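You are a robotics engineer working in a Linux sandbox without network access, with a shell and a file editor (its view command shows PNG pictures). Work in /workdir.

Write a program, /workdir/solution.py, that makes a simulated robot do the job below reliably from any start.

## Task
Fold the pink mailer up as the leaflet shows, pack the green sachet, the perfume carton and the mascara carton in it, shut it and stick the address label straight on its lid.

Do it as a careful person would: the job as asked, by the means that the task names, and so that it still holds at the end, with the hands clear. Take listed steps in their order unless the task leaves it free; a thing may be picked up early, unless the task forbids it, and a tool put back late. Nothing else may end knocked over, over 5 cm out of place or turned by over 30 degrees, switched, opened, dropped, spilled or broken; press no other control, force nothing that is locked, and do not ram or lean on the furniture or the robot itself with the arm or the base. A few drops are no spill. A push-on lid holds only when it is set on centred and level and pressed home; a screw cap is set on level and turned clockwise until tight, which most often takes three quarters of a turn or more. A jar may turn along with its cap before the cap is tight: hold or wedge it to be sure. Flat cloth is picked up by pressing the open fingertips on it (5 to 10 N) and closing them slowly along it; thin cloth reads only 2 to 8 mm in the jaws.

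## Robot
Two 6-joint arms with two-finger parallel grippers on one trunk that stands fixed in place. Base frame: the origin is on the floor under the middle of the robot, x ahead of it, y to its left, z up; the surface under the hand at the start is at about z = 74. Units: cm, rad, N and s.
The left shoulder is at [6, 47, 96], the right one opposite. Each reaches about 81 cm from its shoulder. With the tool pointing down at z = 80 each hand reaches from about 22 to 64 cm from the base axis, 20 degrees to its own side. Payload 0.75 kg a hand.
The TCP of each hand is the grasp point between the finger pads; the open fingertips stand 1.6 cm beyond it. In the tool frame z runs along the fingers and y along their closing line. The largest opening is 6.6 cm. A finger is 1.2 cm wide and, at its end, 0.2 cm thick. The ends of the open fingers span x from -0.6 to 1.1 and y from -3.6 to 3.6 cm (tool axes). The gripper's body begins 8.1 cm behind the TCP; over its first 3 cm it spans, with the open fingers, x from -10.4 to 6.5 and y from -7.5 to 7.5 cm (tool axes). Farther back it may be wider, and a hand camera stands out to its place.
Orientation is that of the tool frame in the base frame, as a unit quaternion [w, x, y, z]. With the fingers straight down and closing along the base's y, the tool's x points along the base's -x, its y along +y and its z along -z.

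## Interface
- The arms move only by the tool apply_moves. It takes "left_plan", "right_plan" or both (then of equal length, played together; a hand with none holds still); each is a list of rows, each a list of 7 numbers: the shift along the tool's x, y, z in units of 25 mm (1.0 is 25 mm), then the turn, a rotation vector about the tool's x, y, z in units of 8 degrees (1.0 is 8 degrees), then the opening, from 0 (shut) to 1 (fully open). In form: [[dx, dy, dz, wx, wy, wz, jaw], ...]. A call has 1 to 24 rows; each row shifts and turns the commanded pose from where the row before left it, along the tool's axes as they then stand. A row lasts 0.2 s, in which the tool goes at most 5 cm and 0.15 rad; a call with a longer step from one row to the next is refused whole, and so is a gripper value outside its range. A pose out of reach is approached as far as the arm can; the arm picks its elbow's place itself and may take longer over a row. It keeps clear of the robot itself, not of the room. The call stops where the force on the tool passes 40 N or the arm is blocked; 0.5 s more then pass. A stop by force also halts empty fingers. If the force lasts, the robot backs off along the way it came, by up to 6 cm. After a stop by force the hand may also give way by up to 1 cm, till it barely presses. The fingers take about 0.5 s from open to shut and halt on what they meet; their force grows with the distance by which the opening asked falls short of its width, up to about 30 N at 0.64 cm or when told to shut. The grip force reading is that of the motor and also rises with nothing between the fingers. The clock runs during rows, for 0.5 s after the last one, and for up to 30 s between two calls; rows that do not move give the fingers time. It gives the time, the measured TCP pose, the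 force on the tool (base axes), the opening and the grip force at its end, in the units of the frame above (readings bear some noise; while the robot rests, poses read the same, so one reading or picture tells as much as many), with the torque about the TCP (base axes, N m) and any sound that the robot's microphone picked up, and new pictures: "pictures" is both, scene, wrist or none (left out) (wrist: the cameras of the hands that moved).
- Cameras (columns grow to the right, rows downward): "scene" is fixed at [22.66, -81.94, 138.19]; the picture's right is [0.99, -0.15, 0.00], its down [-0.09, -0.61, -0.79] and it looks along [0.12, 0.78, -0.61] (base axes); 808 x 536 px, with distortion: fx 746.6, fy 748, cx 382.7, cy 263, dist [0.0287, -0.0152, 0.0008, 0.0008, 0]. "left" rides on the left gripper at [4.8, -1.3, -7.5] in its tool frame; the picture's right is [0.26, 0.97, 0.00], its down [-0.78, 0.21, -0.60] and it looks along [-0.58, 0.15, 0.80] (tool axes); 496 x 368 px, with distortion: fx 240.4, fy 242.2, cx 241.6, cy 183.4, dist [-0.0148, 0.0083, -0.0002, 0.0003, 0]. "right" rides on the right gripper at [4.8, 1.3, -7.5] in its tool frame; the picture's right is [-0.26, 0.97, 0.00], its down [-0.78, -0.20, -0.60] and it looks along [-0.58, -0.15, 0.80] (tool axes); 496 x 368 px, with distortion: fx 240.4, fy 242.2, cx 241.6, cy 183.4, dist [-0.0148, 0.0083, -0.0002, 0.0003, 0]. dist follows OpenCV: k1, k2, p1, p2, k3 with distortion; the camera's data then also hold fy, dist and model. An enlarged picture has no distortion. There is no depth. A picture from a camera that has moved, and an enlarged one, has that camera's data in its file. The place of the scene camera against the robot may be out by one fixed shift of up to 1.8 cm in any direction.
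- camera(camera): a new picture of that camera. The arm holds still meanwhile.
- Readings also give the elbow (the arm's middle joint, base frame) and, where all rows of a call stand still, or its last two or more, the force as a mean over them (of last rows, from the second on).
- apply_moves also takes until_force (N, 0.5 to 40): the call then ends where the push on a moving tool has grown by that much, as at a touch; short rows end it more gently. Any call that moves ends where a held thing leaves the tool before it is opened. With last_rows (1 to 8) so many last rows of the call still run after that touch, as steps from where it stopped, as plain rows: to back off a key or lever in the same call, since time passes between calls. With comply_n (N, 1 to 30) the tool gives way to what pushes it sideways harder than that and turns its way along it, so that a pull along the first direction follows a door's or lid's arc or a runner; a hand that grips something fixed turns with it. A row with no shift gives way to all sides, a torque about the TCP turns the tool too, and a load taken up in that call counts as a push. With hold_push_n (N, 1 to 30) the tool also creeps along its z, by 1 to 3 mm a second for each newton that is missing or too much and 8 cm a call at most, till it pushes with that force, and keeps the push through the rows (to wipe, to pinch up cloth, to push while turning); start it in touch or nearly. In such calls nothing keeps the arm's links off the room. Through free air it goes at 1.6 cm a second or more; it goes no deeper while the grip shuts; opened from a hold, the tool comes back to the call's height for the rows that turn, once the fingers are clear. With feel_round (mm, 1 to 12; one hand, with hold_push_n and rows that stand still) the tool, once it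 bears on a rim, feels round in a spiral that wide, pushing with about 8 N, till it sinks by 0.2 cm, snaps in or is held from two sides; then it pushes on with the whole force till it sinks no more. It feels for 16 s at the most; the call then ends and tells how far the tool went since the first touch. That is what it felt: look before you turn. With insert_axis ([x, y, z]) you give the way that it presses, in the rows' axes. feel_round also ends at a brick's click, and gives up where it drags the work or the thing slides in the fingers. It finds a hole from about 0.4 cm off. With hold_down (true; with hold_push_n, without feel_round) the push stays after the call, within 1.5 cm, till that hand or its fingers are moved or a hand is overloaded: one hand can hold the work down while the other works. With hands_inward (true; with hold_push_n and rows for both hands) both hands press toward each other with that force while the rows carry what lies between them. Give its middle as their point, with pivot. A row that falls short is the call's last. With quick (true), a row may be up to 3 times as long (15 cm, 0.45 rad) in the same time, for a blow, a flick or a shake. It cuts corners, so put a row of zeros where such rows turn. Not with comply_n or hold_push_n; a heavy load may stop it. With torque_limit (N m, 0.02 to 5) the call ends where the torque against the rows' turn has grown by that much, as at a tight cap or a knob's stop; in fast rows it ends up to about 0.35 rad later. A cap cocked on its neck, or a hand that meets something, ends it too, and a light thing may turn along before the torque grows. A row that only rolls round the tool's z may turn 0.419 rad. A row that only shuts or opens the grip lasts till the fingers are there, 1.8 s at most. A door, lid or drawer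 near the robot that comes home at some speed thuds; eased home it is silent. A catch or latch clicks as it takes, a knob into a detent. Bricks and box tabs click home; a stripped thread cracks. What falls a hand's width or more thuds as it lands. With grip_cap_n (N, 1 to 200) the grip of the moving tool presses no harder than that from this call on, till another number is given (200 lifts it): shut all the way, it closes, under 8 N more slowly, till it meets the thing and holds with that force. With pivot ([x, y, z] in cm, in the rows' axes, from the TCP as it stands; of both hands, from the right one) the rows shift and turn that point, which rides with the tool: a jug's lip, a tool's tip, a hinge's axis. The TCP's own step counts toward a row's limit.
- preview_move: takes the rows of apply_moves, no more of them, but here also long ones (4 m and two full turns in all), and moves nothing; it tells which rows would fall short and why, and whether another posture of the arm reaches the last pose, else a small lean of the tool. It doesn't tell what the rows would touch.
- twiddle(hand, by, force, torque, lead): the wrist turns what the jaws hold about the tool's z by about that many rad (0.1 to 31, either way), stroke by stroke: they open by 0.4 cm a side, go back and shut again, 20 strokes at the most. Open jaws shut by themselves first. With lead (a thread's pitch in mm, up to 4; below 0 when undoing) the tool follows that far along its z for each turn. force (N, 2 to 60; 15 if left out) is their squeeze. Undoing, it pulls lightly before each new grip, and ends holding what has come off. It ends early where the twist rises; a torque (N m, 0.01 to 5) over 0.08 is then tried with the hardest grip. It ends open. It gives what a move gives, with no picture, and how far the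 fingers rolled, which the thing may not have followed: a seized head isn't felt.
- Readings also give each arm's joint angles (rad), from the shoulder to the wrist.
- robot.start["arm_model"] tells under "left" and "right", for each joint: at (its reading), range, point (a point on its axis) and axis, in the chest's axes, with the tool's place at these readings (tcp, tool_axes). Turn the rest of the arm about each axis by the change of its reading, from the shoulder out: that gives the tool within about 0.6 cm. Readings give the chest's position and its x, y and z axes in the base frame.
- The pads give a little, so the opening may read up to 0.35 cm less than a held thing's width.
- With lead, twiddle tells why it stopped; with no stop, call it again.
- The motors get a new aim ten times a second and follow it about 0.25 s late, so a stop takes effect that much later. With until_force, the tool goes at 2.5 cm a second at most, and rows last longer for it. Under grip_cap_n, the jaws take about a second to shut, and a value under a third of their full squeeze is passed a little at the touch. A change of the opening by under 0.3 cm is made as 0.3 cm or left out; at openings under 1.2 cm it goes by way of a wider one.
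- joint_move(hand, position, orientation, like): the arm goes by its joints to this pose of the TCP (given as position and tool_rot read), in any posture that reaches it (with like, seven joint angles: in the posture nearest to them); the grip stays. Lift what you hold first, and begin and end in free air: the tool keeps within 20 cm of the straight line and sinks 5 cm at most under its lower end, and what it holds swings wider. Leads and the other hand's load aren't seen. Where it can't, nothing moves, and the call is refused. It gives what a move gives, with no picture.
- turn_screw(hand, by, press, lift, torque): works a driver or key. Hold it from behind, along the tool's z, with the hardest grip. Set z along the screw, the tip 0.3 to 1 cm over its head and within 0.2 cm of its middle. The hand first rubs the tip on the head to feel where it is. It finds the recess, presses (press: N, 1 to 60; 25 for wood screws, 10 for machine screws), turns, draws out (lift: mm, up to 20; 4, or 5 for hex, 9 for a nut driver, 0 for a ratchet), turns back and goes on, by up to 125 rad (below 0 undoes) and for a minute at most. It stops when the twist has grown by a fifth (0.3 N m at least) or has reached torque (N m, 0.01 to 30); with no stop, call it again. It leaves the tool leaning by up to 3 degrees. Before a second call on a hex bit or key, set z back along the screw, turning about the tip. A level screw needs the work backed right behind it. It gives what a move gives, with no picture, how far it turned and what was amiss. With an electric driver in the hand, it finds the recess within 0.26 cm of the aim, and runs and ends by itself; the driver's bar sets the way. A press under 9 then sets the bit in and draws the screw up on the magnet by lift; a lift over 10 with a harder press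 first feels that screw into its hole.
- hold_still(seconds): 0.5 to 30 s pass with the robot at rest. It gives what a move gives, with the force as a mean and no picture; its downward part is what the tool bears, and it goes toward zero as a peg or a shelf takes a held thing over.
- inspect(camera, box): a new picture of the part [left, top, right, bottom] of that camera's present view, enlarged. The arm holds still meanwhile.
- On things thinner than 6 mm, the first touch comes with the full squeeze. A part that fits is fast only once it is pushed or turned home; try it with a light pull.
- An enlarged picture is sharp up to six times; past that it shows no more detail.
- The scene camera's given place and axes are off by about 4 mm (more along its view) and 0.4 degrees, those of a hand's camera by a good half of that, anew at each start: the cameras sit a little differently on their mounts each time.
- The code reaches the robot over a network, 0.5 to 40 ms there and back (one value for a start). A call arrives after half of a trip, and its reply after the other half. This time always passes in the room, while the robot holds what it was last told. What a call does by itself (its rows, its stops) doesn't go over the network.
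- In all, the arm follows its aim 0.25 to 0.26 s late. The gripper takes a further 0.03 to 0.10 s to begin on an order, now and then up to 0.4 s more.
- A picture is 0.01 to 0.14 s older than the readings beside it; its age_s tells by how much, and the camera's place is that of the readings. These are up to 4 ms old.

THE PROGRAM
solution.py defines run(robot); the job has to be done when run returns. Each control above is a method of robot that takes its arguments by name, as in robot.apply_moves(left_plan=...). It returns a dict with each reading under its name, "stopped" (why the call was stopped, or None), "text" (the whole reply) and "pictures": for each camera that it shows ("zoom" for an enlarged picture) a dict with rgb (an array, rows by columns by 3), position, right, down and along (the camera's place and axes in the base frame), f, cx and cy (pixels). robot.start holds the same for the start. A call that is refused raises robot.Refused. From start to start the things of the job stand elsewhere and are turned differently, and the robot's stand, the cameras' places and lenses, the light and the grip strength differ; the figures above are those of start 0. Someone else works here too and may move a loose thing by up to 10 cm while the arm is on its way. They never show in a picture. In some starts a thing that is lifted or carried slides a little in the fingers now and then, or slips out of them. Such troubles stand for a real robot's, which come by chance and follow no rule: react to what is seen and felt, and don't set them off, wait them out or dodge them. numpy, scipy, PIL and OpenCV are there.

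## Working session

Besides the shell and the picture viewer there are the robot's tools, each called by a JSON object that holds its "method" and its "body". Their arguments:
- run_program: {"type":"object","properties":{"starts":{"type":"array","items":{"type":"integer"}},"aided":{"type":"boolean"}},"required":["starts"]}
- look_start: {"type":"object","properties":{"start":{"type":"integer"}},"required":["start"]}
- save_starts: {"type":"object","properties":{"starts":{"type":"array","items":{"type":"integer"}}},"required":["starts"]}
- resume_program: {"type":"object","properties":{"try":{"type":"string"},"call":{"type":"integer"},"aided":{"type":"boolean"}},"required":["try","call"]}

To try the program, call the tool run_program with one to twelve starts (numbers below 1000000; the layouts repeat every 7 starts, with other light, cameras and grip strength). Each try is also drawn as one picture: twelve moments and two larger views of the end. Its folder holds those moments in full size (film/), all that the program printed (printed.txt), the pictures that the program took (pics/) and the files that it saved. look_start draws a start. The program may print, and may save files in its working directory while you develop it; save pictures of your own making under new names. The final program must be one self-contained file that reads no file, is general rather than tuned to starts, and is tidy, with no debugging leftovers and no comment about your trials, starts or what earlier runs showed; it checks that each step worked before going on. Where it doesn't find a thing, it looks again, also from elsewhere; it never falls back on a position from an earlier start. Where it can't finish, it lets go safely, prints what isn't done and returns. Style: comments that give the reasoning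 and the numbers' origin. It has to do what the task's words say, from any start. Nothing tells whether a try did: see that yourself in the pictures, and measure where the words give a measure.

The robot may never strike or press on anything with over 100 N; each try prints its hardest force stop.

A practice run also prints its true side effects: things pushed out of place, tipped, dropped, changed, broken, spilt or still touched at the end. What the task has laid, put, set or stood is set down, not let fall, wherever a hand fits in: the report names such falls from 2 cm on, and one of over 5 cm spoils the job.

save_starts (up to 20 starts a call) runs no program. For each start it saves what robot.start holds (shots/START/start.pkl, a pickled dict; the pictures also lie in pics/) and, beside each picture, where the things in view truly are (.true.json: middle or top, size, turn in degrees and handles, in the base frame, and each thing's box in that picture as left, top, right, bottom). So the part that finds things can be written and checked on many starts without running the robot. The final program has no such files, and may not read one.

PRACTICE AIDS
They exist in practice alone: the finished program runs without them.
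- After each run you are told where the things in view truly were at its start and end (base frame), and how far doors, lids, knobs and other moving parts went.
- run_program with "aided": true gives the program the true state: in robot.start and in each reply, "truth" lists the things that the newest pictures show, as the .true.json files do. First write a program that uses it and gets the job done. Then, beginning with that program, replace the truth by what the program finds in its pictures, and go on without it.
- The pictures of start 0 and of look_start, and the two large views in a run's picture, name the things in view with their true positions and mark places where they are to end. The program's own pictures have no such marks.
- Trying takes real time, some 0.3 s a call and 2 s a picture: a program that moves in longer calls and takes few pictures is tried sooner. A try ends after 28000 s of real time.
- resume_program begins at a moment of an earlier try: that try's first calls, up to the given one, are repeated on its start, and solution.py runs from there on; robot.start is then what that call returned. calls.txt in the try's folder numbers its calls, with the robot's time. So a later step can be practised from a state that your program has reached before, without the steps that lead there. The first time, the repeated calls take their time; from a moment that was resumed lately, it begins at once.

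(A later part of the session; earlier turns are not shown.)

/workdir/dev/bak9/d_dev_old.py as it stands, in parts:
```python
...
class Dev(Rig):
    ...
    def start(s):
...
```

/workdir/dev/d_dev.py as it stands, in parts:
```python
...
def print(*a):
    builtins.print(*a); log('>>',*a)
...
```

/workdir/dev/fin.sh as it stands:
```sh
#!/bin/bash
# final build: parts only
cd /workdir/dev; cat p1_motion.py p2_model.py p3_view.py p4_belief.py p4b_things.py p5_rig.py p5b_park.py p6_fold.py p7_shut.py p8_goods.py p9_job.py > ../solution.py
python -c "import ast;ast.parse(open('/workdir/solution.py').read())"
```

```bash
cd /workdir/dev; sed -n 1,420p p6_fold.py
```

```text
# ---------------------------------------------------------------- Holding and moving the mailer

BENCH = vec(38.5, 1.0, 0.0)     # x, y, yaw at which both arms reach every panel and clear the stand
BACK_BENCH = vec(37.3, 1.5, rad(2))     # nearer, because the lid's wing is at the end of the left arm's reach
SIDE_BENCH = {"right": vec(37, 3, 0), "left": vec(36, -0.5, 0)}     # shifted away from the block or the feeder
# Where and how a hand pins the floor between standing walls: steep, and with its rail across the box.
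FLOOR_SPOT, FLOOR_LEAN = (-1, 2.6), (88, 19, 270)


def press(rig, hand, place, lean, force):
    """Waypoints that bring the shut fingertips down on the card, to hold it to the table."""
    return [rig.at(hand, (*place, 3), lean, 0), rig.at(hand, (*place, 0.7), lean, 0, step=2),
            rig.at(hand, (*place, 0.3), lean, 0, push=(0, 0, -force), step=1)]


def square_up(rig, goal):
    """Drag the mailer to this x, y, yaw. The pads grip the card twice as well as the table does (friction of
    1 against 0.5), and 6 N of pull make up for the table's share of the 14 N that they press with.

    Fingers on the flat side panels are far enough apart to turn it; once those are up, one drags it by the floor."""
    start = rig.belief.x[:3].copy()
    spots = {hand: ((3 if rig.folds(hand)["back"] < 45 else 0, 13), (90, 25, 90)) for hand in HANDS
             if sum(rig.folds(hand)[name] for name in ("outer", "top", "inner")) < 15}
    for hand in [hand for hand in HANDS if hand not in spots][:1]:
        rig.queue(hand, [rig.at(hand, (*place, 11), FLOOR_LEAN, 0) for place in ((-3, 14), FLOOR_SPOT)])
        spots[hand] = FLOOR_SPOT, FLOOR_LEAN
    rig.plan({hand: press(rig, hand, place, (lean[0] + SIDE[hand] * deg(start[2]), *lean[1:]), 14)
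              for hand, (place, lean) in spots.items()})
    steps = int(max(norm((goal - start)[:2]), 13 * abs(start[2] - goal[2])) / 1.5) + 1
    for t in np.arange(1, steps + 1) / steps:
        x, y, yaw = start + (goal - start) * t
        for hand, (place, lean) in spots.items():
            way = rig.way[hand]
            tip = rig.at(hand, (*place, 0.3), lean, 0, frame=(vec(x, y, TABLE), rz(yaw))).tip
            drag = 6 * (tip - way.tip) / norm(tip - way.tip)
            rig.queue(hand, [way._replace(tip=tip, push=drag - 14 * UP, step=2)])
    rig.pause(2)
    rig.plan({hand: rise(rig, hand, 5) for hand in spots})
    rig.expect_pose(goal)


def bring_to(rig, goal, slack):
    """Drag the mailer until it stands within slack (cm; 3 degrees count as one) of a bench.

    One finger alone cannot steer it, so the longer it takes, the less is asked."""
    for leniency in (1, 1, 1.3, 1.8, 2.5, 4):
        if norm((rig.belief.x[:3] - goal) * (1, 1, 20)) < slack * leniency:
            return
        square_up(rig, goal)
        withdraw(rig)
    raise Blocked("the mailer would not be moved")


def take_places(rig, hand, way):
    """From the parked hands: this one turns beside the box and goes to its way, the other hovers over the floor."""
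    holder = OTHER[hand]
    rig.plan({hand: [way._replace(tip=rig.at(hand, (-4, 19, 13), FLOOR_LEAN, 0).tip), way],
              holder: [rig.at(holder, place, FLOOR_LEAN, 0) for place in ((-3, 14, 12), (*FLOOR_SPOT, 9), (*FLOOR_SPOT, 3))]})


def hold(rig, hand, place, lean, force=15):
    """Pin the card once the hand hovers over the place. 15 N is enough, and keeps the reading, which friction
    raises by up to 15 N, below the robot's stop at 40 N."""
    rig.plan({hand: press(rig, hand, place, lean, 10)[1:]})
    rig.pause(1)
    brace(rig, hand, np.zeros(3), force)


def brace(rig, hand, against, force=15):
    """The holder pushes back by most of what the other hand pushes; the table's friction takes the rest."""
    rig.queue(hand, [rig.way[hand]._replace(push=-0.6 * against * vec(1, 1, 0) - force * UP)])


def check_pinch(rig, hand, layers, what):
    """Shut jaws read 0.2 cm on one layer of card and 0.6 cm on two."""
    if rig.width(hand) < 0.3 * layers - 0.2:
        raise Blocked(f"the {hand} hand missed {what}")


# ---------------------------------------------------------------- Lifting a flat panel off the table

# A point on a panel's free edge, the tool's lean as that panel rises, and the finger whose pad faces the edge.
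Edge = namedtuple("Edge", "panel u v lean finger")
FRONT_EDGE = Edge("front", -11.9, 3, lambda angle: tool(0, 5, -90), -1)
WING_EDGE = Edge("wing", 17.4, 13.55, lambda angle: ry(-rad(ramp(angle, (5, 30), (13, 20)))) @ tool(90, 5, 90), 1)
SIDE_EDGE = Edge("inner", 0, 22.33, lambda angle: tool(90, ramp(angle, (15, 50), (5, 20)), 90), 1)
PRY_PUSH = 13       # N: an unbroken crease takes about 0.3 N m, or 5 N at a wall's edge, which friction has to carry


def blend(start, goal, t):
    return {**start, **{name: start[name] + (angle - start[name]) * t for name, angle in goal.items()}}


def sprung(folds):
    """Where creases come to rest after being folded this far: the first 11 degrees are spring, and so is 45 % of
    the rest. Held there for 6 s, a crease keeps some 8 degrees more."""
    return {name: max(0, 0.55 * (angle - 11)) for name, angle in folds.items()}


def edge_at(edge, folds):
    """The place of an edge, the way from its hinge out to it when flat, and the angle by which its panel has risen."""
    p, R = locate(folds, *edge[:3])
    away = AWAY[panel_index("left", edge.panel)]
    return p, away, (deg(np.arctan2(R[2] @ away, away @ R @ away)) + 45) % 360 - 45


def over_edge(rig, hand, edge, above=4.0, step=4.0):
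    p, away, angle = edge_at(edge, rig.folds(hand))
    return rig.at(hand, p + 1.3 * away + above * UP, edge.lean(angle), 1, edge.finger, step=step)


def pry(rig, hand, edge, goal):
    """No finger gets under card that lies flat. So one open finger's pad pushes level against the panel's edge
    and carries it up by friction, until the folds are at their goal."""
    folds = rig.folds(hand)
    (start, away, first), last = edge_at(edge, folds), edge_at(edge, blend(folds, goal, 1))[2]
    bite, force = np.clip(start[2] - HALF, 0, 1.7), PRY_PUSH * ramp(first, (2, 5), (1, 0.85))

    def at(angle, clear, push, step):
        """The tip hangs below the edge by the bite that the panel's set allows, and deeper as it steepens."""
        p, lean = edge_at(edge, blend(folds, goal, (angle - first) / (last - first)))[0], edge.lean(angle)
        depth, pad = ramp(angle, (35, 70), (bite, 1.7)), lean[:, 2] @ away / lean[2, 2]
        p += away * (clear - depth * min(pad, np.tan(rad(90 - max(angle, 1))))) - UP * (depth + HALF)
        return rig.at(hand, (*p[:2], max(p[2], 0.05)), lean, 1, edge.finger, push, step)

    def inward(angle):
        """A crease resists most at about 12 degrees; beyond, and once it is broken, less push is needed."""
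        return -away * force * (ramp(angle, (3, 6, 20, 30, 45, 90), (0.85, 1, 1, 0.85, 0.65, 0.4))
                                * ramp(angle - first, (0, 30), (ramp(first, (5, 30), (1, 0.2)), 1)))

    # The card is only 0.3 cm thick, so the tip slides up to it on the table.
    down = -6 * UP * (bite < 1.5)
    rig.plan({hand: [over_edge(rig, hand, edge, 0.4 - bite, 2), at(first, 1.1, down, 1)]})
    rig.play()
    down *= ramp(rig.last[hand + "_wrist_force"][2], (3, 9), (2.2, 1))     # friction in the joints may have kept it up
    rig.queue(hand, [at(first, 1.1, down, 1), at(first, 0, inward(first) + down, 0.4)])
    brace(rig, OTHER[hand], rig.way[hand].push)
    rig.play()
    if (rig.pose(hand)[0] - rig.way[hand].tip)[:2] @ rig.way[hand].push[:2] > 2 * norm(inward(first)):
        raise Blocked(f"the {hand} finger rode over the edge")
    angle = first
    while angle < last:     # slowly at first, for a pad that rises fast slips
        angle = min(last, angle + np.clip(0.35 * angle, 2.5, 12))
        rig.queue(hand, [at(angle, 0, inward(angle) + UP * ramp(angle, (10, 20), (1, -1)), 0.4 if angle < 30 else 0.9)])
        brace(rig, OTHER[hand], rig.way[hand].push)
        rig.pause(0)
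    rig.expect(hand, **goal)
    rig.play(chunk=8)


def let_go(rig, hand, edge, goal):
    """Ease the panel back to where it will rest, and lift the finger clear."""
    brace(rig, OTHER[hand], np.zeros(3))
    rig.expect(hand, **sprung(goal))
    rig.plan({hand: [over_edge(rig, hand, edge, above, 1.5) for above in (0, 3)]})
    rig.plan({OTHER[hand]: rise(rig, OTHER[hand], 2)})


def lift_edge(rig, hand, edge, goal, spot, lean, enough):
    """Pry until the edge rests at least this high, with the other hand holding at spot. A finger that slips off
    leaves a slight set, which gives the next try a deeper bite."""
    holder = OTHER[hand]
    for attempt in range(7):
        rig.plan({hand: [over_edge(rig, hand, edge)], holder: [rig.at(holder, (*spot, 3), lean, 0)]})
        rig.look()
        if edge_at(edge, rig.folds(hand))[0][2] - HALF >= enough + (0 if attempt else 0.5):
            return
        try:
            hold(rig, holder, spot, lean)
            pry(rig, hand, edge, goal)
        except Blocked as stop:
            print(f"prying the {edge.panel} panel again: {stop}")
        let_go(rig, hand, edge, goal)
    raise Blocked(f"the {edge.panel} panel would not lift")


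# ---------------------------------------------------------------- Front and back walls, ears

def crease_front(rig):
    """Break the front crease while the blank is flat: only then can the holder stand in line with the push,
    which would otherwise turn the blank."""
    lean = (95, 44, 90)
    bring_to(rig, BENCH, 1)
    rig.plan({"left": [rig.at("left", (-6, 6, 10), FRONT_EDGE.lean(0), 1)], "right": [rig.at("right", (4.5, 9, 6), lean, 0)]})
    lift_edge(rig, "left", FRONT_EDGE, {"front": 33}, (4.5, -0.5), lean, 0.3)


def crease_wing(rig):
    """The back wall has no free edge. Lifting the lid's left wing makes a gap through which to get under it."""
    lean = (80, 40, 90)
    bring_to(rig, BACK_BENCH, 1.2)
    rig.plan({"left": [rig.at("left", (4, 14, 10), (70, 20, 40), 1)], "right": [rig.at("right", (8, 5, 6), lean, 0)]})
    lift_edge(rig, "left", WING_EDGE, {"wing": 57}, (17, 3), lean, 1.5)


def raise_back(rig):
    """Swing lid and back wall over as one board: a finger wedged under the wing's hinge lifts them past upright,
    the jaws take the lid, and fold on until the ears' roots meet the side panels, at about 145 degrees."""
    hand, holder, low, spot, radius = "left", "right", (10, 41, -90), (0.0, -3), 10.8
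    hinge, start = PANELS["back"][1], rig.folds(hand)["back"]
    u = hinge + radius

    def swing(angle, behind=0.0):
        """u and z of the held place on the lid, or of a point behind it."""
        c, s = np.cos(rad(angle)), np.sin(rad(angle))
        return hinge + radius * c + behind * s, HALF + radius * s - behind * c

    def lean(angle):
        """The jaws turn with the lid. bend keeps the rail off the table, and skew keeps the wrist in its range."""
        bend, skew = ramp(angle, (0, 40, 95), (34, 26, 0)), ramp(angle, (0, 40, 95, 125, 148), (-3, 10, 26, 26, 33))
        return ry(-rad(min(angle, 141))) @ rx(rad(bend)) @ rz(-rad(skew)) @ tool(90, 90, 270)

    def at(angle, jaw=1, push=None, step=1.8, v=8.2):
        out, z = swing(angle, HALF)
        if push is None:
            push = (-3 * np.sin(rad(angle)), -2, 3 * np.cos(rad(angle)))
        return rig.at(hand, (out, v, z), lean(angle), jaw, -1, push=push, step=step)

    def held(angle, force, step=1.8):
        """Pressing down through the lid keeps the box on the table once the holder has left."""
        return at(angle, 0, (0, -0.2 * force, -force), step, 5.8)

    rig.plan({hand: [rig.at(hand, (u, 16, 12), (90, 40, 130), 1), rig.at(hand, (u, 17, 9), lean(0), 1, -1)],
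              holder: [rig.at(holder, (2, 9, 9), (60, 25, -30), 0), rig.at(holder, (0, 3, 8), (10, 25, -90), 0),
                       rig.at(holder, (*spot, 3), low, 0)]})
    rig.look()
    if start < 15:
        rig.plan({hand: [rig.at(hand, (u, 14.5, 0.8), lean(0), 1, -1, step=2)]})
        # A tip that is pushed along the table digs in like a chisel, so it keeps off it until the hinge is near.
        way_in = [rig.at(hand, (u, v, z), lean(0), 1, -1, push=(0, -inward, -down), step=0.9)
                  for v, z, inward, down in ((13.3, 0.55, 0, 0), (9.7, 0.45, 1, 0), (8.4, 0.05, 3, 1))]
    else:
        way_in = [at(start - 10, v=17, step=3), at(start - 10)]
    hold(rig, holder, spot, low, 13)
    rig.plan({hand: way_in})
    rig.pause(1)
    rig.play()
    rig.plan({hand: [at(angle) for angle in (6, 15, 25, 40, 60, 78, 93, 104) if angle > start - 10]})
    rig.expect(hand, back=104, wing=10)
    rig.play()

    # Take the lid itself, 2.4 cm inside the wing's hinge: held by the wing alone, the box would swing.
    rig.plan({hand: [at(104, jaw, v=5.8) for jaw in (1, 0.75, 0.5, 0.25, 0)]})
    rig.pause(2)
    rig.plan({hand: [held(106, 9)]})
    rig.play()
    check_pinch(rig, hand, 1, "the lid")

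    # The holder stands where the lid has to go; it leaves sideways, under it.
    rig.plan({holder: rise(rig, holder, 1)})
    rig.pause(1)
    rig.play()
    rig.plan({holder: [rig.at(holder, (-4.5, -1, 2.5), (10, 37, -90), 0), rig.at(holder, (-4.5, 20, 5), (10, 33, -90), 0)]})
    rig.play()
    for angle, force in ((125, 9), (141, 10), (148, 12)):
        rig.plan({hand: [held(angle, force, 1)]})
        rig.expect(hand, back=angle)
        rig.play()
    rig.call("hold_still", seconds=6)

    rig.plan({hand: [held(angle, force) for angle, force in ((125, 9), (110, 8), (95, 6), (85, 3))]})
    for side in HANDS:
        rig.expect(side, back=85, back_ear=-10)     # the side panels have bent the ears back a little
    rig.play()
    out, z = swing(84)
    rig.plan({hand: [rig.at(hand, (out, 5.8, z), lean(84), 0.7)]})
    rig.pause(2)
    rig.plan({hand: [rig.at(hand, (out, 17, z + 5), lean(84), 0.7)]})


def raise_front(rig):
    """Pry the creased front wall upright and push it on as far as its ears allow. The jaws close meanwhile,
    to keep the idle finger off the back wall."""
    hand, holder, spot, lean = "left", "right", (2, 7.6), (85, 43, 90)
    edge = FRONT_EDGE._replace(v=-2.3)      # beside the thumb notch, on the holder's side

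    def go(angle, force):
        p, R = locate({"front": angle}, "front", -10.2, edge.v, HALF)
        tilt, jaw = ramp(angle, (90, 130), (5, 15)), ramp(angle, (100, 140), (1, 0.3))
        rig.queue(hand, [rig.at(hand, p, (0, tilt, -90), jaw, -1, force * R[:, 2], 1.2)])
        brace(rig, holder, rig.way[hand].push)
        rig.pause(0)

    bring_to(rig, BENCH, 1.2)
    rig.plan({hand: [rig.at(hand, (-7, 12, 12), edge.lean(0), 1)], holder: [rig.at(holder, (-1, 16, 9), lean, 0)]})
    rig.plan({hand: [over_edge(rig, hand, edge)], holder: [rig.at(holder, (*spot, 3), lean, 0)]})
    rig.look()
    hold(rig, holder, spot, lean)
    pry(rig, hand, edge, {"front": 85})
    for angle in (100, 115, 130, 140, 148):
        go(angle, 7)
    rig.expect(hand, front=146)
    rig.play()
    rig.call("hold_still", seconds=6)
    for angle, force in ((130, 4), (110, 2), (90, 0), (70, 0)):
        go(angle, force)
    for side in HANDS:
        rig.expect(side, front=84, front_ear=-12)
    rig.plan({hand: rise(rig, hand, 5), holder: [rig.at(holder, (0, 9, 3), lean, 0)]})


EAR_IN = 75     # degrees from which the rising outer wall pushes an ear the rest of the way


def fold_ear(rig, hand, ear):
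    """One finger, coming from the side, sweeps the ear round to 152 degrees, from where it springs back to 90.

    It pushes low: a folded wall is soft, and a push higher up would tip it and jam the ear on the side panel.
    The jaws close and the hand turns as the ear goes round, so that the idle finger meets no wall."""
    end, jaws, azimuths = (1, (0.6, 0.35, 0.5), (98, 86, 71)) if ear == "back ear" else (-1, (0.6, 0, 0), (82, 82, 92))
    folds = rig.folds(hand)

    def at(angle, beyond=0.0, clear=0.0, up=0.0, force=0.0, step=1.5):
        radius = ramp(angle, (100, 150), (3.8, 3.2)) + beyond
        p, R = locate({**folds, ear: angle}, ear, end * (6.8 + up), 8.98 + radius, 0.2 + clear)
        lean = ramp(angle, (20, 100, 150), azimuths) + end * max(0, -angle), 53, ramp(angle, (80, 120), (0, 15 * (end > 0)))
        jaw = ramp(angle, (50, 100, 150), jaws) + 0.1 * clear
        return rig.at(hand, (*p[:2], max(p[2], 1.3 + 0.8 * up)), lean, jaw, end, force * R[:, 2], step)

    # The finger passes the ear's end by 2 cm, and comes down 2 cm behind it along the wall's slope.
    start = max(folds[ear] - 30, -14)
    rig.plan({hand: [at(start, 4, 2, 3.8, step=4), at(start, 0, 2, 1.5), at(start, 0, 1.3)]})
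    rig.play()
    rig.plan({hand: [at(a, force=2) for a in np.linspace(start, 152, 9)]})
    rig.expect(hand, **{ear: 152})
    rig.play(chunk=3)
    rig.call("hold_still", seconds=4)
    rig.plan({hand: [at(a) for a in (130, 100)] + [rig.at(hand, (0, 16.5, 5), (90, 52, 0), rig.way[hand].jaw, step=3)]})
    rig.expect(hand, **{ear: 90})
    rig.play()


def fold_ears(rig, hand):
    bring_to(rig, BENCH, 2)
    take_places(rig, hand, rig.at(hand, (0, 17, 6), (90, 52, 0), 0.8))
    rig.look()
    hold(rig, OTHER[hand], FLOOR_SPOT, FLOOR_LEAN)
    for ear in ("back ear", "front ear"):
        if rig.folds(hand)[ear] < EAR_IN:
            fold_ear(rig, hand, ear)
    rig.expect(hand, front=76, back=69)     # an ear that is pressed against its wall leans that wall outward


def straighten(rig, hand):
    """Nudge front and back wall upright. A leaning wall lifts its ears, and the side wall has to roll over them.
    A broken crease stays about where it is put, within 10 degrees."""
    holder, lean, folds = OTHER[hand], (90, 19, 270), rig.folds(hand)

    def front(angle, step):
        return rig.at(hand, locate({"front": angle}, "front", -10.3, 7, 0.8)[0], lean, 0, step=step)

    def back(angle, v, step):
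        return rig.at(hand, locate({"back": angle, "lid": 0, "wing": 0}, "wing", 19.3, v, 0.8)[0], lean, 0, step=step)

    take_places(rig, hand, rig.at(hand, (-9, 9, 10), lean, 0))
    hold(rig, holder, FLOOR_SPOT, FLOOR_LEAN)
    rig.plan({hand: [front(min(60, folds["front"] - 7), 3), front(95, 1)]})
    rig.play()
    rig.call("hold_still", seconds=3)
    behind = min(52, folds["back"] - 14)
    rig.plan({hand: [front(70, 0.7), rig.at(hand, (-8, 12, 10), lean, 0), rig.at(hand, (-2, 17, 12), lean, 0),
                     back(behind, 16.5, 4), back(behind, 12, 3), back((behind + 95) / 2, 12, 1.5), back(95, 12, 1.5)]})
    rig.play()
    rig.call("hold_still", seconds=3)
    rig.plan({hand: [back(72, 12, 0.7), back(68, 17, 3)]})
    rig.expect(hand, front=86, back=85)


# ---------------------------------------------------------------- Side walls

WING_CLEAR = 8      # degrees of set at which a wing's edge comes into the path of the side wall


def flatten_wing(rig, hand):
    """A wing that has been pried keeps a set. Bent back past flat by more than its spring, it loses it."""
    folds = rig.folds(hand)
    if folds["wing"] < WING_CLEAR - 5:
        return

    def at(angle, jaw, v=11.2, step=1.5):
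        return rig.at(hand, locate({**folds, "wing": angle}, "wing", 18.3, v)[0], (90 - angle, 58, 0), jaw, step=step)

    start = min(folds["wing"], 45)
    take_places(rig, hand, at(start, 0.8, 17, 3))
    hold(rig, OTHER[hand], FLOOR_SPOT, FLOOR_LEAN)
    rig.plan({hand: [at(start, jaw) for jaw in (0.8, 0.5, 0.25, 0)]})
    rig.pause(2)
    rig.play()
    check_pinch(rig, hand, 1, "the wing")
    rig.plan({hand: [at(-17, 0, step=0.6)]})
    rig.pause(10)
    rig.plan({hand: [at(0, 0), at(0, 0.8)]})
    rig.pause(2)
    rig.plan({hand: [at(0, 0.8, 17, 3)]})
    rig.expect(hand, wing=0)


def crease_side(rig, hand):
    """Pry the inner wall until it stands 3.5 cm high, which is room for a finger under it."""
    take_places(rig, hand, over_edge(rig, hand, SIDE_EDGE, above=7))
    lift_edge(rig, hand, SIDE_EDGE, {"outer": 10, "top": 45, "inner": 45}, FLOOR_SPOT, FLOOR_LEAN, 3.5)


def lift_side(rig, hand):
    """Break the side wall's other two creases. A broken crease is the weak link of the chain, and takes up any
    push from outside. So the jaws hold the card and set its angle: first by the inner wall, to lift the outer
    one, then across the narrow top, to fold that to 102 degrees, further than it has to go in the end."""
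    holder = OTHER[hand]

    def at(outer, inner, jaw, clear=0.0, beyond=0.0, step=1.5):
        """The tips are 2 cm inside the inner wall's edge."""
        p = locate({"outer": outer, "top": 0, "inner": inner}, "inner", 0, 20.2 + beyond, clear)[0]
        return rig.at(hand, p, (90, 90 - outer - inner, 90), jaw, step=step)

    def deep(outer, top, jaw, beyond=0.0, step=1.5):
        """The tips are at the top's own hinge, and well forward, where the hand clears the lid."""
        p, R = locate({"outer": outer, "top": top}, "top", -3.8, 15.15 + beyond)
        return rig.at(hand, p, R @ rz(rad(10)) @ tool(90, 90, 90), jaw, step=step)
```

View /workdir/runs/071_start207/film.png

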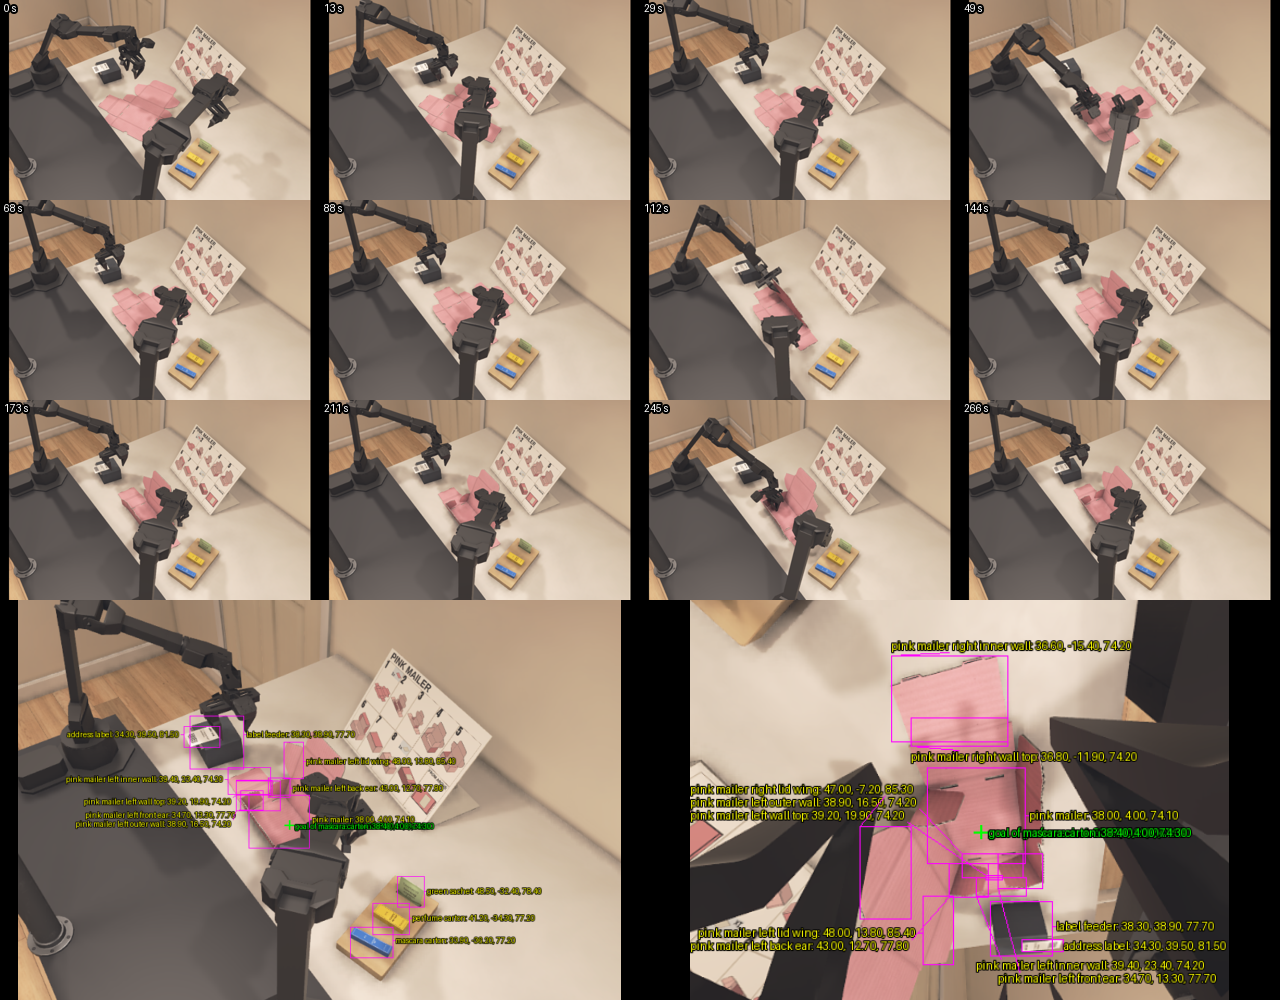

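```bash
cd /workdir; cp solution.py dev/final_071.py; mkdir -p dev/bak15; cp dev/p[0-9]*.py dev/bak15/; cat > solution.py <<'EOF'
def run(robot):
    print(robot.start["text"])
EOF
```

```text
(no output)
```

{"method": "resume_program", "body": {"try": "071_start207", "call": 78}}

```text
start 207: the program ran to its end; ended at 233 s after 0 calls; force stops 0; side effects: swap box is still touched; picture: runs/072_start207/film.png
truly, at the start (base frame, cm): pink mailer middle [35.2, 2.4, 74.1], turned -67.0 degrees; green sachet middle [48.5, -32.4, 78.4], turned -75.0 degrees; pink mailer inside top [35.6, 2.5, 74.3], turned -67.0 degrees; perfume carton middle [41.2, -34.3, 77.2], turned -73.0 degrees; mascara carton middle [33.9, -36.2, 77.2], turned -67.0 degrees; address label middle [34.3, 39.5, 81.5], turned -99.0 degrees; sample block middle [40.7, -34.5, 75.2], turned -75.0 degrees; pink mailer back wall middle [43.3, 5.9, 74.1], turned to -0.0 degrees (shut 90.0, open 0.0); pink mailer left outer wall middle [30.3, 13.8, 74.1], turned to -0.0 degrees (shut 90.0, open 0.0); pink mailer front wall middle [27.2, -1.1, 74.1], turned to 0.0 degrees (shut 90.0, open 0.0); pink mailer left back ear middle [38.6, 16.4, 74.1], turned to 0.0 degrees (shut 90.0, open 0.0); pink mailer left front ear middle [22.7, 9.5, 74.1], turned to -0.0 degrees (shut 90.0, open 0.0); pink mailer left wall top middle [28.9, 17.0, 74.1], turned to 0.0 degrees (shut 90.0, open 0.0); pink mailer right outer wall middle [40.2, -9.1, 74.1], turned to -0.0 degrees (shut 90.0, open 0.0); pink mailer right back ear middle [47.8, -4.7, 74.1], turned to 0.0 degrees (shut 90.0, open 0.0); pink mailer left inner wall middle [27.5, 20.2, 74.1], turned to 0.0 degrees (shut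 90.0, open 0.0)
truly, at the end (base frame, cm): pink mailer middle [38.7, -0.1, 74.1], turned -93.0 degrees; green sachet middle [48.5, -32.4, 78.4], turned -75.0 degrees; pink mailer inside top [39.1, -0.2, 74.3], turned -93.0 degrees; perfume carton middle [41.2, -34.3, 77.2], turned -73.0 degrees; mascara carton middle [33.9, -36.2, 77.2], turned -67.0 degrees; address label middle [34.3, 39.5, 81.5], turned -99.0 degrees; pink mailer front wall middle [32.3, 0.2, 77.2], turned to 75.0 degrees (shut 90.0, open 0.0); pink mailer left front ear middle [35.2, 9.1, 77.7], turned to 90.1 degrees (shut 90.0, open 0.0); pink mailer right front ear middle [31.3, -11.2, 77.0], turned to -9.7 degrees (shut 90.0, open 0.0); pink mailer left back ear middle [43.7, 8.7, 77.9], turned to 88.3 degrees (shut 90.0, open 0.0); pink mailer back wall middle [45.5, -0.5, 77.1], turned to 68.3 degrees (shut 90.0, open 0.0); pink mailer left outer wall middle [39.4, 12.3, 74.1], turned to 0.0 degrees (shut 90.0, open 0.0); pink mailer right inner wall middle [37.6, -19.5, 74.2], turned to -0.1 degrees (shut 90.0, open 0.0); pink mailer right wall top middle [37.8, -16.1, 74.2], turned to 0.4 degrees (shut 90.0, open 0.0); pink mailer right outer wall middle [38.0, -12.6, 74.2], turned to 0.0 degrees (shut 90.0, open 0.0); pink mailer left wall top middle [39.6, 15.8, 74.2], turned to 0.5 degrees (shut 90.0, open 0.0)
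truly, parts that move: pink mailer back wall turns from 90 (shut) to 0 (open) degrees: -0 at the start, -0 to 127.4 on the way, 68.3 at the end; pink mailer left outer wall turns from 90 (shut) to 0 (open) degrees: -0 at the start, -0 to 4.1 on the way, 0 at the end; pink mailer front wall turns from 90 (shut) to 0 (open) degrees: 0 at the start, 0 to 145.5 on the way, 75 at the end; pink mailer left back ear turns from 90 (shut) to 0 (open) degrees: 0 at the start, -27.5 to 153.9 on the way, 88.3 at the end; pink mailer left front ear turns from 90 (shut) to 0 (open) degrees: -0 at the start, -24.9 to 156.5 on the way, 90.1 at the end; pink mailer left wall top turns from 90 (shut) to 0 (open) degrees: 0 at the start, 0 to 1.2 on the way, 0.5 at the end; pink mailer right outer wall turns from 90 (shut) to 0 (open) degrees: -0 at the start, -0 to 0.1 on the way, 0 at the end; pink mailer right back ear turns from 90 (shut) to 0 (open) degrees: 0 at the start, -11 to 159 on the way, 91.6 at the end
clock: 233.5
left_position: [37.24, 3.5, 75.63]
left_tool_rot: [0.154, 0.988, -0.028, -0.006]
left_wrist_force: [-1.3, 2.0, 20.8]
left_ft_torque: [-0.06, 0.03, 0.0]
left_grip_width: 0.0
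left_gripper_force: 20.2
left_joint angles: [0.869, 0.78, 0.0, 1.454, 0.33, 0.709, -2.56]
left_elbow: [22.4, 27.59, 113.09]
right_position: [26.92, -16.6, 79.26]
right_tool_rot: [0.35, -0.526, 0.731, 0.256]
right_wrist_force: [3.1, 0.3, -5.5]
right_ft_torque: [0.11, 0.0, 0.04]
right_grip_width: 5.3
right_gripper_force: 0.1
right_joint angles: [0.768, 0.401, 0.0, 2.567, 2.573, 0.747, -3.014]
right_elbow: [18.39, -35.02, 121.28]
right hand out of reach, approached as far as the arm can: row 5 (row 5: the arm would meet the robot's body; short by 0.6 cm and 0.035 rad)
left joints allow a turn about the tool's z of: [0.349, -5.585]
right joints allow a turn about the tool's z of: [2.269, 0.0]
chest position: [-0.03, -0.0, 96.01]
chest axes: [[1.0, 0.0, 0.0003], [0.0, 1.0, 0.0], [-0.0003, 0.0, 1.0]]
```

```bash
cd /workdir/dev; ./fin.sh; cat sim.py
```

```text
"""offline check: python dev/sim.py script.py [layout] ; prints reach, singularity and clearances of every play()"""
import sys,json,glob
for f in ('p1_motion','p2_model','p3_view','p4_belief','p4b_things','p5_rig','p5b_park','p6_fold','p7_shut','p8_goods','p9_job','d_truth'): exec(compile(open(f'/workdir/dev/{f}.py').read(),f,'exec'))
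def boxes(jaw):
    B={'rail':((-3.6,-7.5,-10.3),(2.5,7.5,-7.5)),'cube':((2.5,-2.4,-9.2),(6.2,2.4,-6.8)),'brkt':((-11.5,-2.5,-14),(-6.5,2.5,-9.5)),'arm':((-6.5,-1.5,-15),(-3,1.5,-12)),'motor':((-3.3,-3.3,-22),(3.3,3.3,-10))}
    for s in(1,-1):
        for z0,z1,hx,y in((-1.5,-.3,1.15,1.25),(-2.8,-1.5,1.5,1.75),(-4,-2.8,1.9,2.15),(-7.5,-4,2.5,2.5)):
            a,b=sorted((s*(3.3*jaw+.2),s*(3.3*jaw+y))); B[f'fin{s}{z0}']=((.2-hx,a,z0),(.2+hx,b,z1))
    return B
def cloud(lo,hi,d=1.0): return np.array(list(product(*[np.linspace(a,b,max(2,int((b-a)/d)+1)) for a,b in zip(lo,hi)])))
def sdf(P,lo,hi):
    q=np.abs(P-(vec(*lo)+hi)/2)-(vec(*hi)-lo)/2; return (norm(np.maximum(q,0),axis=1)+np.minimum(q.max(1),0)).min()
GRID=[]
for o,(n,off) in zip(OUTLINE,SIDES):
    g=cloud(o.min(0),o.max(0),.6); g=g[(g@n.T>=off-.02).all(1)]; GRID.append(np.r_[np.unique(g,axis=0),o])
OBS={'stand':cloud((10,-50,80),(17.5,50,83.3),2),'block':cloud((26,-40,76.4),(54,-26.5,76.4),2),'cartons':cloud((29,-39,78.1),(44,-28,78.1),1.5),'sachet':cloud((45,-37,76),(51,-29,82.4),1.5),'feeder':cloud((31,32,74),(54,46,81.5),2),'leaflet':cloud((66,-20,74),(66,20,74),2)}
SHORT={n:(n[0].upper() if n[0] in 'lr' and ' ' in n else '')+{'front':'F','back':'B','lid':'Lid','flap':'Flap','outer':'o','top':'t','inner':'i','front ear':'fe','back ear':'be','wing':'w','floor':''}[n.split(' ',1)[1] if ' ' in n else n] for n in NAMES}
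class Fake:
    class Refused(Exception): pass
    def __init__(s): s.start=pickle.load(open(f'/workdir/shots/{LAY}/start.pkl','rb'))
LIM=float(os.environ.get("LIM",.8)); LAY=int(sys.argv[1]); FIRST=int(sys.argv[2]) if len(sys.argv)>2 else 0; LAST=int(sys.argv[3]) if len(sys.argv)>3 else 99
TRUTH={t['name']:t for f in glob.glob(f'/workdir/shots/{LAY}/pics/*.true.json') for t in (lambda d:d if isinstance(d,list) else d['things'])(json.load(open(f)))}
class Sim(Rig):
    fake=0
    def __init__(s,robot):
        s.track={h:[] for h in HANDS}; s.t=0; s.way={}; super().__init__(robot)
        m=TRUTH['pink mailer']; s.belief.x[:3]=*m['centre'][:2],rad(m['yaw']+90)
    def pose(s,h): return (s.way[h].tip,s.way[h].R) if h in s.way else super().pose(h)
    def width(s,h): return s.fake
    def add_row(s,h,tip,R,jaw,push):
        super().add_row(h,tip,R,jaw,push); s.track[h]+=[(tip,R,jaw,s.q[h],s.rows[h][-1][:2])]*(len(s.rows[h])-len(s.track[h]))
    def pause(s,n):
        super().pause(n)
        for h in HANDS: w=s.way[h]; s.track[h]+=[(w.tip,w.R,w.jaw,s.q[h],s.rows[h][-1][:2] if s.rows[h] else 0)]*(len(s.rows[h])-len(s.track[h]))
    def call(s,name,**k): s.t+=k.get('seconds',0); return {'stopped':None,'text':''}
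    def look(s,**k): s.play(); s.t+=1; s.belief.worked={}
    def glance(s,**k): s.play(); s.t+=1; return {'left':None,'right':None,'scene':None}
    def play(s,*a,**k):
        s.pause(0)
        n=len(s.rows['left']); s.t+=n*.2+.5*np.ceil(n/24); R,t=placed(s.belief.x[BOX]); before=getattr(s,'shape',s.belief.x[BOX].copy()); s.shape=s.belief.x[BOX].copy()
        out={}
        def note(key,d,i):
            if d<out.get(key,(9,))[0]: out[key]=(d,i)
        for i in sorted(set(list(range(0,n,2))+[n-1])) if n and not s.quiet else []:
            for h in HANDS:
                tip,A,jaw,q,C=s.track[h][i]; p=tip-A@TIP; Bx=boxes(jaw); loc=lambda P:(P-p)@A
                note(h[0]+' q5',abs(q[4])*3,i); note(h[0]+' q2',(1.2-q[1])*30,i); note(h[0]+' reach',60-norm(p-HAND*A[:,2]-SHOULDER[h])-1,i); note(h[0]+' q46',(3.03-max(abs(q[3]),abs(q[5])))*6,i)
                if i: note(h[0]+' qdot',3-10*abs(q-s.track[h][i-1][3]).max()+1,i)
                o=HANDS[h=='left']; t2,A2,j2,_,C2=s.track[o][i]; other=np.concatenate([cloud(*b,2) for b in boxes(j2).values()])@A2.T+t2-A2@TIP
                oc=((other-t2+A2@TIP)@A2@C2[1].T+C2[0]-C[0])@C[1]
                for nm,(lo,hi) in Bx.items():
                    nm=nm[:3] if nm[:3]=='fin' else nm
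                    note(f'{h[0]} {nm}-table',(cloud(lo,hi,99)@A.T+p)[:,2].min()-74+(.6 if nm=='fin' else 0),i)
                    if h=='left': note(f'l {nm}-other',sdf(loc(other),lo,hi),i); note(f'l {nm}-cmd',sdf(oc,lo,hi)-.5,i)
                    for on,P in OBS.items(): note(f'{h[0]} {nm}-{on}',sdf(loc(P),lo,hi),i)
                    if i==n-1 or s.whole:
                        for j in range(17):
                            if abs(R[j,2,2])<.999 or t[j,2]>75: note(f'{h[0]} {nm}-{SHORT[NAMES[j]]}',sdf(loc(GRID[j]@R[j].T+t[j]),lo,hi)-.15,i)
        fr=sys._getframe(1); fr=fr.f_back if fr.f_code.co_name in('look','glance') else fr
        if any(d<LIM for d,i in out.values()): print(f'{fr.f_code.co_name}:{fr.f_lineno}<{fr.f_back.f_code.co_name} rows {n}',' '.join(f'[{k} {d:.1f}@{i}]' for k,(d,i) in out.items() if d<LIM))
        if n: s.command={h:s.rows[h][-1][:2] for h in HANDS}
        s.jaw={h:s.way[h].jaw for h in HANDS}
        s.rows={h:[] for h in HANDS}; s.track={h:[] for h in HANDS}
    whole=True
def calibrate(rig):
    for place, lean in CALIBRATION_POSES:
        rig.plan({hand: [rig.at(hand, place, lean, 1, frame=(rig.frame()[0], np.eye(3)))] for hand in HANDS}); rig.play()
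def check_pinch(*a): pass
def holds_label(rig): return True
def locate_good(views,good,shapes=None):
    t=TRUTH[good.name]; size,level=good.shapes[0]; RIG.fake=size[0]
    return Sight(vec(*t['centre'][:2],74+level+size[2]),rad((t['yaw']+45)%90-45),size)
def locate_label(*a):
    t=TRUTH['address label']; return vec(*t['centre'][:2],rad(t['yaw']+90))
def is_packed(rig,good):
    for place,lean in eval(re.search(r'for place, lean in (.*):\n        rig.plan\(\{"right": \[rig.at\("right", \(-3',open('/workdir/dev/p8_goods.py').read())[1]):
        rig.plan({"right": [rig.at("right", (-3, 16, 15), lean, 1), rig.at("right", place, lean, 1)]}); rig.play()
    return True
_stick=stick_label; STUCK=[]
def stick_label(rig): _stick(rig); STUCK.append(1)
def label_on_lid(rig): return vec(0,0,0) if STUCK else None
_lock=lock_side
def lock_side(rig,hand):
    c=rig.clicks; play=rig.play
    def p(*a,**k):
        if k.get('grip_cap_n')==9 and not (FAIL and hand=='right'): rig.clicks+=2
        play(*a,**k)
    rig.play=p
    try: _lock(rig,hand)
    finally: del rig.play
FAIL=len(sys.argv)>4
_unroll=unroll_side; _ridge=press_ridge
def unroll_side(rig,hand): _unroll(rig,hand); rig.expect(hand,outer=90,top=72,inner=108)
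def press_ridge(rig,hand): _ridge(rig,hand); rig.clicks+=2
if os.environ.get('EXTRA'):
    log=print; exec(open(os.environ['EXTRA']).read().replace("int(os.getcwd().split('start')[-1])",'LAY'))
RIG=Sim(Fake())
for i,(name,step) in enumerate(JOB):
    if i>LAST: break
    Sim.quiet=i<FIRST
    step(RIG); print('==',i,name,'t %.0f'%RIG.t)
```

```bash
cd /workdir/dev; cat p8_goods.py | sed -n 120,265p; cat p9_job.py; grep -l "out of reach" ../runs/*/log.txt ../runs/*/printed.txt 2>/dev/null | head -40
```

```text
def pack(rig, good):
    """A good that is still in the fingers after a stop is lifted and tried again, and never let fall."""
    size = pick_up(rig, good)
    for _ in range(2):
        try:
            return lay_sachet(rig) if stands_up(size) else lay_flat(rig, size, *BERTHS[good.name])
        except Blocked:
            if rig.jaw["right"] > 0 or rig.width("right") < 0.1:
                raise
            rig.plan({"right": rise(rig, "right", max(TABLE + 15 - rig.way["right"].tip[2], 1))})
            rig.play(carrying=True)
    rig.plan({"right": [rig.at("right", (0, 17, z), (90, 0, 0), 0, step=step) for z, step in ((15, 3), (0.6, 1))]})
    rig.play(until_force=6)
    raise Blocked(f"the {good.name} would not go in and was set down beside the box")


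def is_packed(rig, good):
    """Whether the hand's camera, from one of two places over the box, sees 3 cm^2 of the good's colour inside it."""
    for place, lean in (((-3, 6, 15), (90, 0, 0)), ((-2.5, 0, 15), (20, 13, 180))):
        rig.plan({"right": [rig.at("right", (-3, 16, 15), lean, 1), rig.at("right", place, lean, 1)]})
        view = rig.glance()["right"]
        origin, axes = rig.frame()
        floor = origin + np.array(list(product(np.arange(-5, 5.1, 0.25), np.arange(-7.5, 7.6, 0.25), [1.2]))) @ axes.T
        pixel = view.project(floor)[0]
        seen = (view.sample(pixel[None], good_evidence(view, good))[0] > 0.5) & view.inside(pixel)
        if seen.sum() * 0.25 ** 2 > 3:
            return True
    return False


def pack_good(rig, good):
    """A good that slips out of the fingers is looked for again, in the box first and then on the table."""
    for _ in range(4):
        try:
            pack(rig, good)
        except Blocked as stop:
            print(f"trouble with the {good.name}: {stop}")
            withdraw(rig, blocked=True)
        packed = is_packed(rig, good)
        withdraw(rig)
        if packed:
            return
    raise Unfinished(f"packing the {good.name}")


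# ---------------------------------------------------------------- The label

LABEL_PLACE = (0.1, -1.8)       # u, v of its middle in the leaflet's view from above; its long side runs front to back
STAND_EDGE = vec(17.5, 83.3)    # x and z of the upper front edge of the robot's stand
RAIL = np.array(list(product((-3.6, 2.5), (-7.5, 7.5), (-7.5, -10.3))))     # corners of the fingers' rail, in the tool frame


def label_lean(slope):
    """One finger above the label and one below. They point along it from its free end, sloping down, and from
    the side, because the stand is in the way straight behind it."""
    return ry(rad(slope)) @ tool(54, 90, 90)


def holds_label(rig):
    """Paper reads as no opening at all, but it raises the motor's force by 10 to 35 % over that of empty jaws."""
    return rig.last["left_gripper_force"] > 1.04 * rig.empty_grip


def clears_stand(rig, hand, way):
    """The robot keeps 1.5 cm from its stand, going by its motors' readings; the true pose has to clear it too."""
    poses = (way.tip - way.R @ TIP, way.R), chain(hand, rig.motor_angles(hand, way.tip, way.R))[:2]
    corners = np.concatenate([p + RAIL @ R.T for p, R in poses])
    return norm(np.maximum(corners[:, ::2] - STAND_EDGE, 0), axis=1).min() > 1.9


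def take_label(rig):
    """Pinch the end that stands out over the feeder, and peel the label up and back over itself.

    The fingers slope as little as the stand allows. The lower one goes under the free end and bends it up
    to that slope as the jaws close, so that the tips end 1.5 cm from the feeder's edge."""
    def find(views):
        return locate_label(views["left"], rig.fingers)

    def at(ahead, up, slope, width=0.0, finger=0, step=1.5):
        return rig.at("left", (ahead, 0, up), label_lean(slope), width / (2 * HALF_OPEN), finger, step=step, frame=edge)

    x, y, yaw = search(rig, "left", find, "address label")
    rig.plan({"left": [rig.at("left", (1, 3, FEEDER_TOP + 10), (90, -8, 0), 1, frame=(vec(x, y, TABLE), rz(yaw)))]})
    closer = find(rig.glance())
    x, y, yaw = (x, y, yaw) if closer is None else closer
    edge = vec(x, y, TABLE + FEEDER_TOP) - rz(yaw)[:, 0] * (LABEL_LENGTH / 2 - LABEL_OVERHANG), rz(yaw)
    slope = next((slope for slope in (44, 52) if clears_stand(rig, "left", at(-4.2, -1.8, slope, 6.6, 1))), 60)
    below, (ahead, _, up) = ramp(slope, (44, 60), (1.8, 1.3)), ry(rad(slope)) @ vec(-1.38, 0, -0.7)
    rig.plan({"left": [at(-4.2, 7, slope, 6.6, 1, 4), at(-4.2, -below, slope, 6.6, 1, 2)]})
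    rig.play()
    # Once a finger has touched the glue, backing off would tear the label away with it: from here on, insist.
    rig.plan({"left": [at(-3.1, -below, slope, 5, 1)] + [at(ahead, up, slope, width) for width in (3.5, 2, 1, 0)]})
    rig.pause(3)
    rig.play(insist=True)
    if not holds_label(rig):
        raise Blocked("the fingers missed the label")
    peel = (-0.8, 2, 45), (0.7, 4.5, 50), (2.2, 7.5, 55)
    rig.plan({"left": [at(ahead, up, max(slope, steep), step=1) for ahead, up, steep in peel] + [at(2.2, 11, 45, step=1)]})
    rig.play(insist=True)


def stick_label(rig):
    """The label hangs from the left hand at 45 degrees, in line with the lid. Its far end lands first and the right
    hand pins it, so that the left can pull its finger off the glue. Then the right presses it down all over."""
    u, v = LABEL_PLACE
    far = u + LABEL_LENGTH / 2

    def held(behind, up, width=0.0, back=0.0, step=1.0):
        """The left fingertips, so far behind and above the place of the label's far end."""
        lean = label_lean(45)
        place = vec(far - behind, v, LID_TOP + up) - back * lean[:, 2]
        return rig.at("left", place, lean, width / (2 * HALF_OPEN), step=step)

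    def dab(third, across, up, force=0.0, step=1.5):
        """The right fingertips, over a third of the label counted from its far end."""
        place = far - (third + 0.5) * LABEL_LENGTH / 3, across - v, LID_TOP + up
        return rig.at("right", place, (100, 35, 90), 0, push=(0, 0, -force), step=step)

    take_label(rig)
    rig.plan({"left": [held(4.7, 11, step=3), held(4.7, 8.5, step=2)]})
    rig.look(insist=True)
    rig.plan({"left": [held(4.7, 6.8), held(4.7, 5.4), held(5.7, 4), held(6.4, 2.5)], "right": [dab(-0.1, 14, 8, step=4)]})
    rig.play(insist=True)
    rig.plan({"right": [dab(-0.1, 3, 6, step=4), dab(-0.1, 0, 1.5), dab(-0.1, 0, 0, 7, 0.5)]})
    rig.pause(2)
    rig.play(insist=True)
    rig.plan({"left": [held(6.4, 2.7, 1.4)]})
    rig.pause(3)
    rig.plan({"left": [held(behind, up, 1.4, step=0.6) for behind, up in ((7.8, 2.3), (9.5, 2), (10.5, 3))]})
    rig.play(chunk=4, insist=True)
    rig.plan({"left": [held(6, 7, 1.4, 12, 3)]})
    for third, across in product((0, 1, 2), (-1.7, 1.7)):
        rig.plan({"right": rise(rig, "right", 1.2)[:1] + [dab(third, across, 1.2, step=2), dab(third, across, 0, 7, 0.6)]})
        rig.pause(2)
    rig.plan({"right": [dab(2, 1.7, 2), dab(2, 3, 9, step=3)]})
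    rig.play(insist=True)


def label_on_lid(rig):
    """The label's u, v and turn on the lid as the parked hands' cameras see it, or None."""
    views = [view for view in rig.views().values() if view.hand]
    maps = [(np.where(view.pink, -1, 1) * (view.tone.max(2) > 0.5)).astype(np.float32) for view in views]
    origin, axes = rig.frame()
    start = vec(*(origin + axes @ (*LABEL_PLACE, 0))[:2], rig.belief.x[2])
    share, pose = fit_label(views, maps, LID_TOP, rectangle(-5, 5, 5), start)
    return vec(*((vec(*pose[:2], TABLE) - origin) @ axes)[:2], deg(pose[2] - start[2])) if share > 0.3 else None


# ---------------------------------------------------------------- The job

def fold_at_least(rig, hand, **least):
    folds = rig.folds(hand)
    return all(folds[name.replace("_", " ")] >= angle for name, angle in least.items())


def find_blank(rig):
    calibrate(rig)
    withdraw(rig)


def raise_walls(rig):
    """Back wall first: the lid could not be folded far enough over a front wall that stands."""
    achieve(rig, "creasing the front wall", partial(fold_at_least, rig, "left", front=2.5), crease_front)
    achieve(rig, "the back wall", partial(fold_at_least, rig, "left", back=60), crease_wing, raise_back)
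    achieve(rig, "the front wall", partial(fold_at_least, rig, "left", front=60), raise_front)


def tuck_ears(rig):
    for hand in HANDS:
        done = partial(fold_at_least, rig, hand, front_ear=EAR_IN, back_ear=EAR_IN)
        achieve(rig, f"the {hand} ears", done, partial(fold_ears, hand=hand))
    upright = partial(fold_at_least, rig, "left", front=81, back=78)    # the ears' tops then pass under the side wall's
    if not upright():
        achieve(rig, "setting the walls upright", upright, partial(straighten, hand="right"))


def lock_wall(rig, hand):
    """A side wall is locked when both tabs have clicked and it stays up. Its panels then hold each other at the
    angles that their widths allow, and with the second wall the box is rigid."""
    clicks = rig.clicks
    achieve(rig, f"the {hand} side wall", lambda: rig.clicks >= clicks + 2 and fold_at_least(rig, hand, outer=82),
            partial(flatten_wing, hand=hand), partial(fold_side, hand=hand), tries=5)
    rig.settle(hand, outer=89.6, top=82, inner=97.3, front_ear=89.5, back_ear=89.5)
    if hand == "left":
        rig.settle(hand, front=89.5, back=89.5)


def shut(rig):
    def creased():
        """Wings that lean outward would land on the side walls."""
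        return all(fold_at_least(rig, hand, wing=85, flap=40, lid=12) for hand in HANDS)

    achieve(rig, "creasing the lid, its wings and its flap", creased, crease_top)
    achieve(rig, "shutting the lid", partial(fold_at_least, rig, "left", lid=82), partial(shut_lid, hand="left"))


def address(rig):
    achieve(rig, "sticking the label", lambda: label_on_lid(rig) is not None, stick_label)
    print("the label lies at u, v = %.1f, %.1f cm on the lid, turned by %.0f degrees" % tuple(label_on_lid(rig)))


JOB = [("find the blank", find_blank),
       ("raise the front and back walls", raise_walls),
       ("fold the ears in", tuck_ears),
       *((f"lock the {hand} side wall", partial(lock_wall, hand=hand)) for hand in ("right", "left")),
       *((f"pack the {good.name}", partial(pack_good, good=good)) for good in (SACHET, PERFUME, MASCARA)),
       ("shut the mailer", shut),
       ("stick the label on", address)]


def run(robot):
    rig = Rig(robot)
    for number, (name, step) in enumerate(JOB):
        try:
            step(rig)
        except (Unfinished, Blocked, robot.Refused, np.linalg.LinAlgError) as trouble:
            print("gave up:", trouble)
            print("not done:", "; ".join(name for name, _ in JOB[number:]))
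            if not isinstance(trouble, Unfinished):     # else the hands have withdrawn already
                with suppress(Unfinished, np.linalg.LinAlgError):
                    rig.drop_plans()
                    withdraw(rig, blocked=True)
            return
        print("done:", name)
../runs/063_start4/log.txt
../runs/065_start112/log.txt
../runs/006_start2/printed.txt
../runs/021_start2/printed.txt
../runs/025_start0/printed.txt
../runs/025_start5/printed.txt
../runs/027_start1/printed.txt
../runs/027_start2/printed.txt
../runs/029_start1/printed.txt
../runs/056_start1/printed.txt
../runs/063_start4/printed.txt
../runs/065_start112/printed.txt
../runs/071_start207/printed.txt
../runs/072_start207/printed.txt
```

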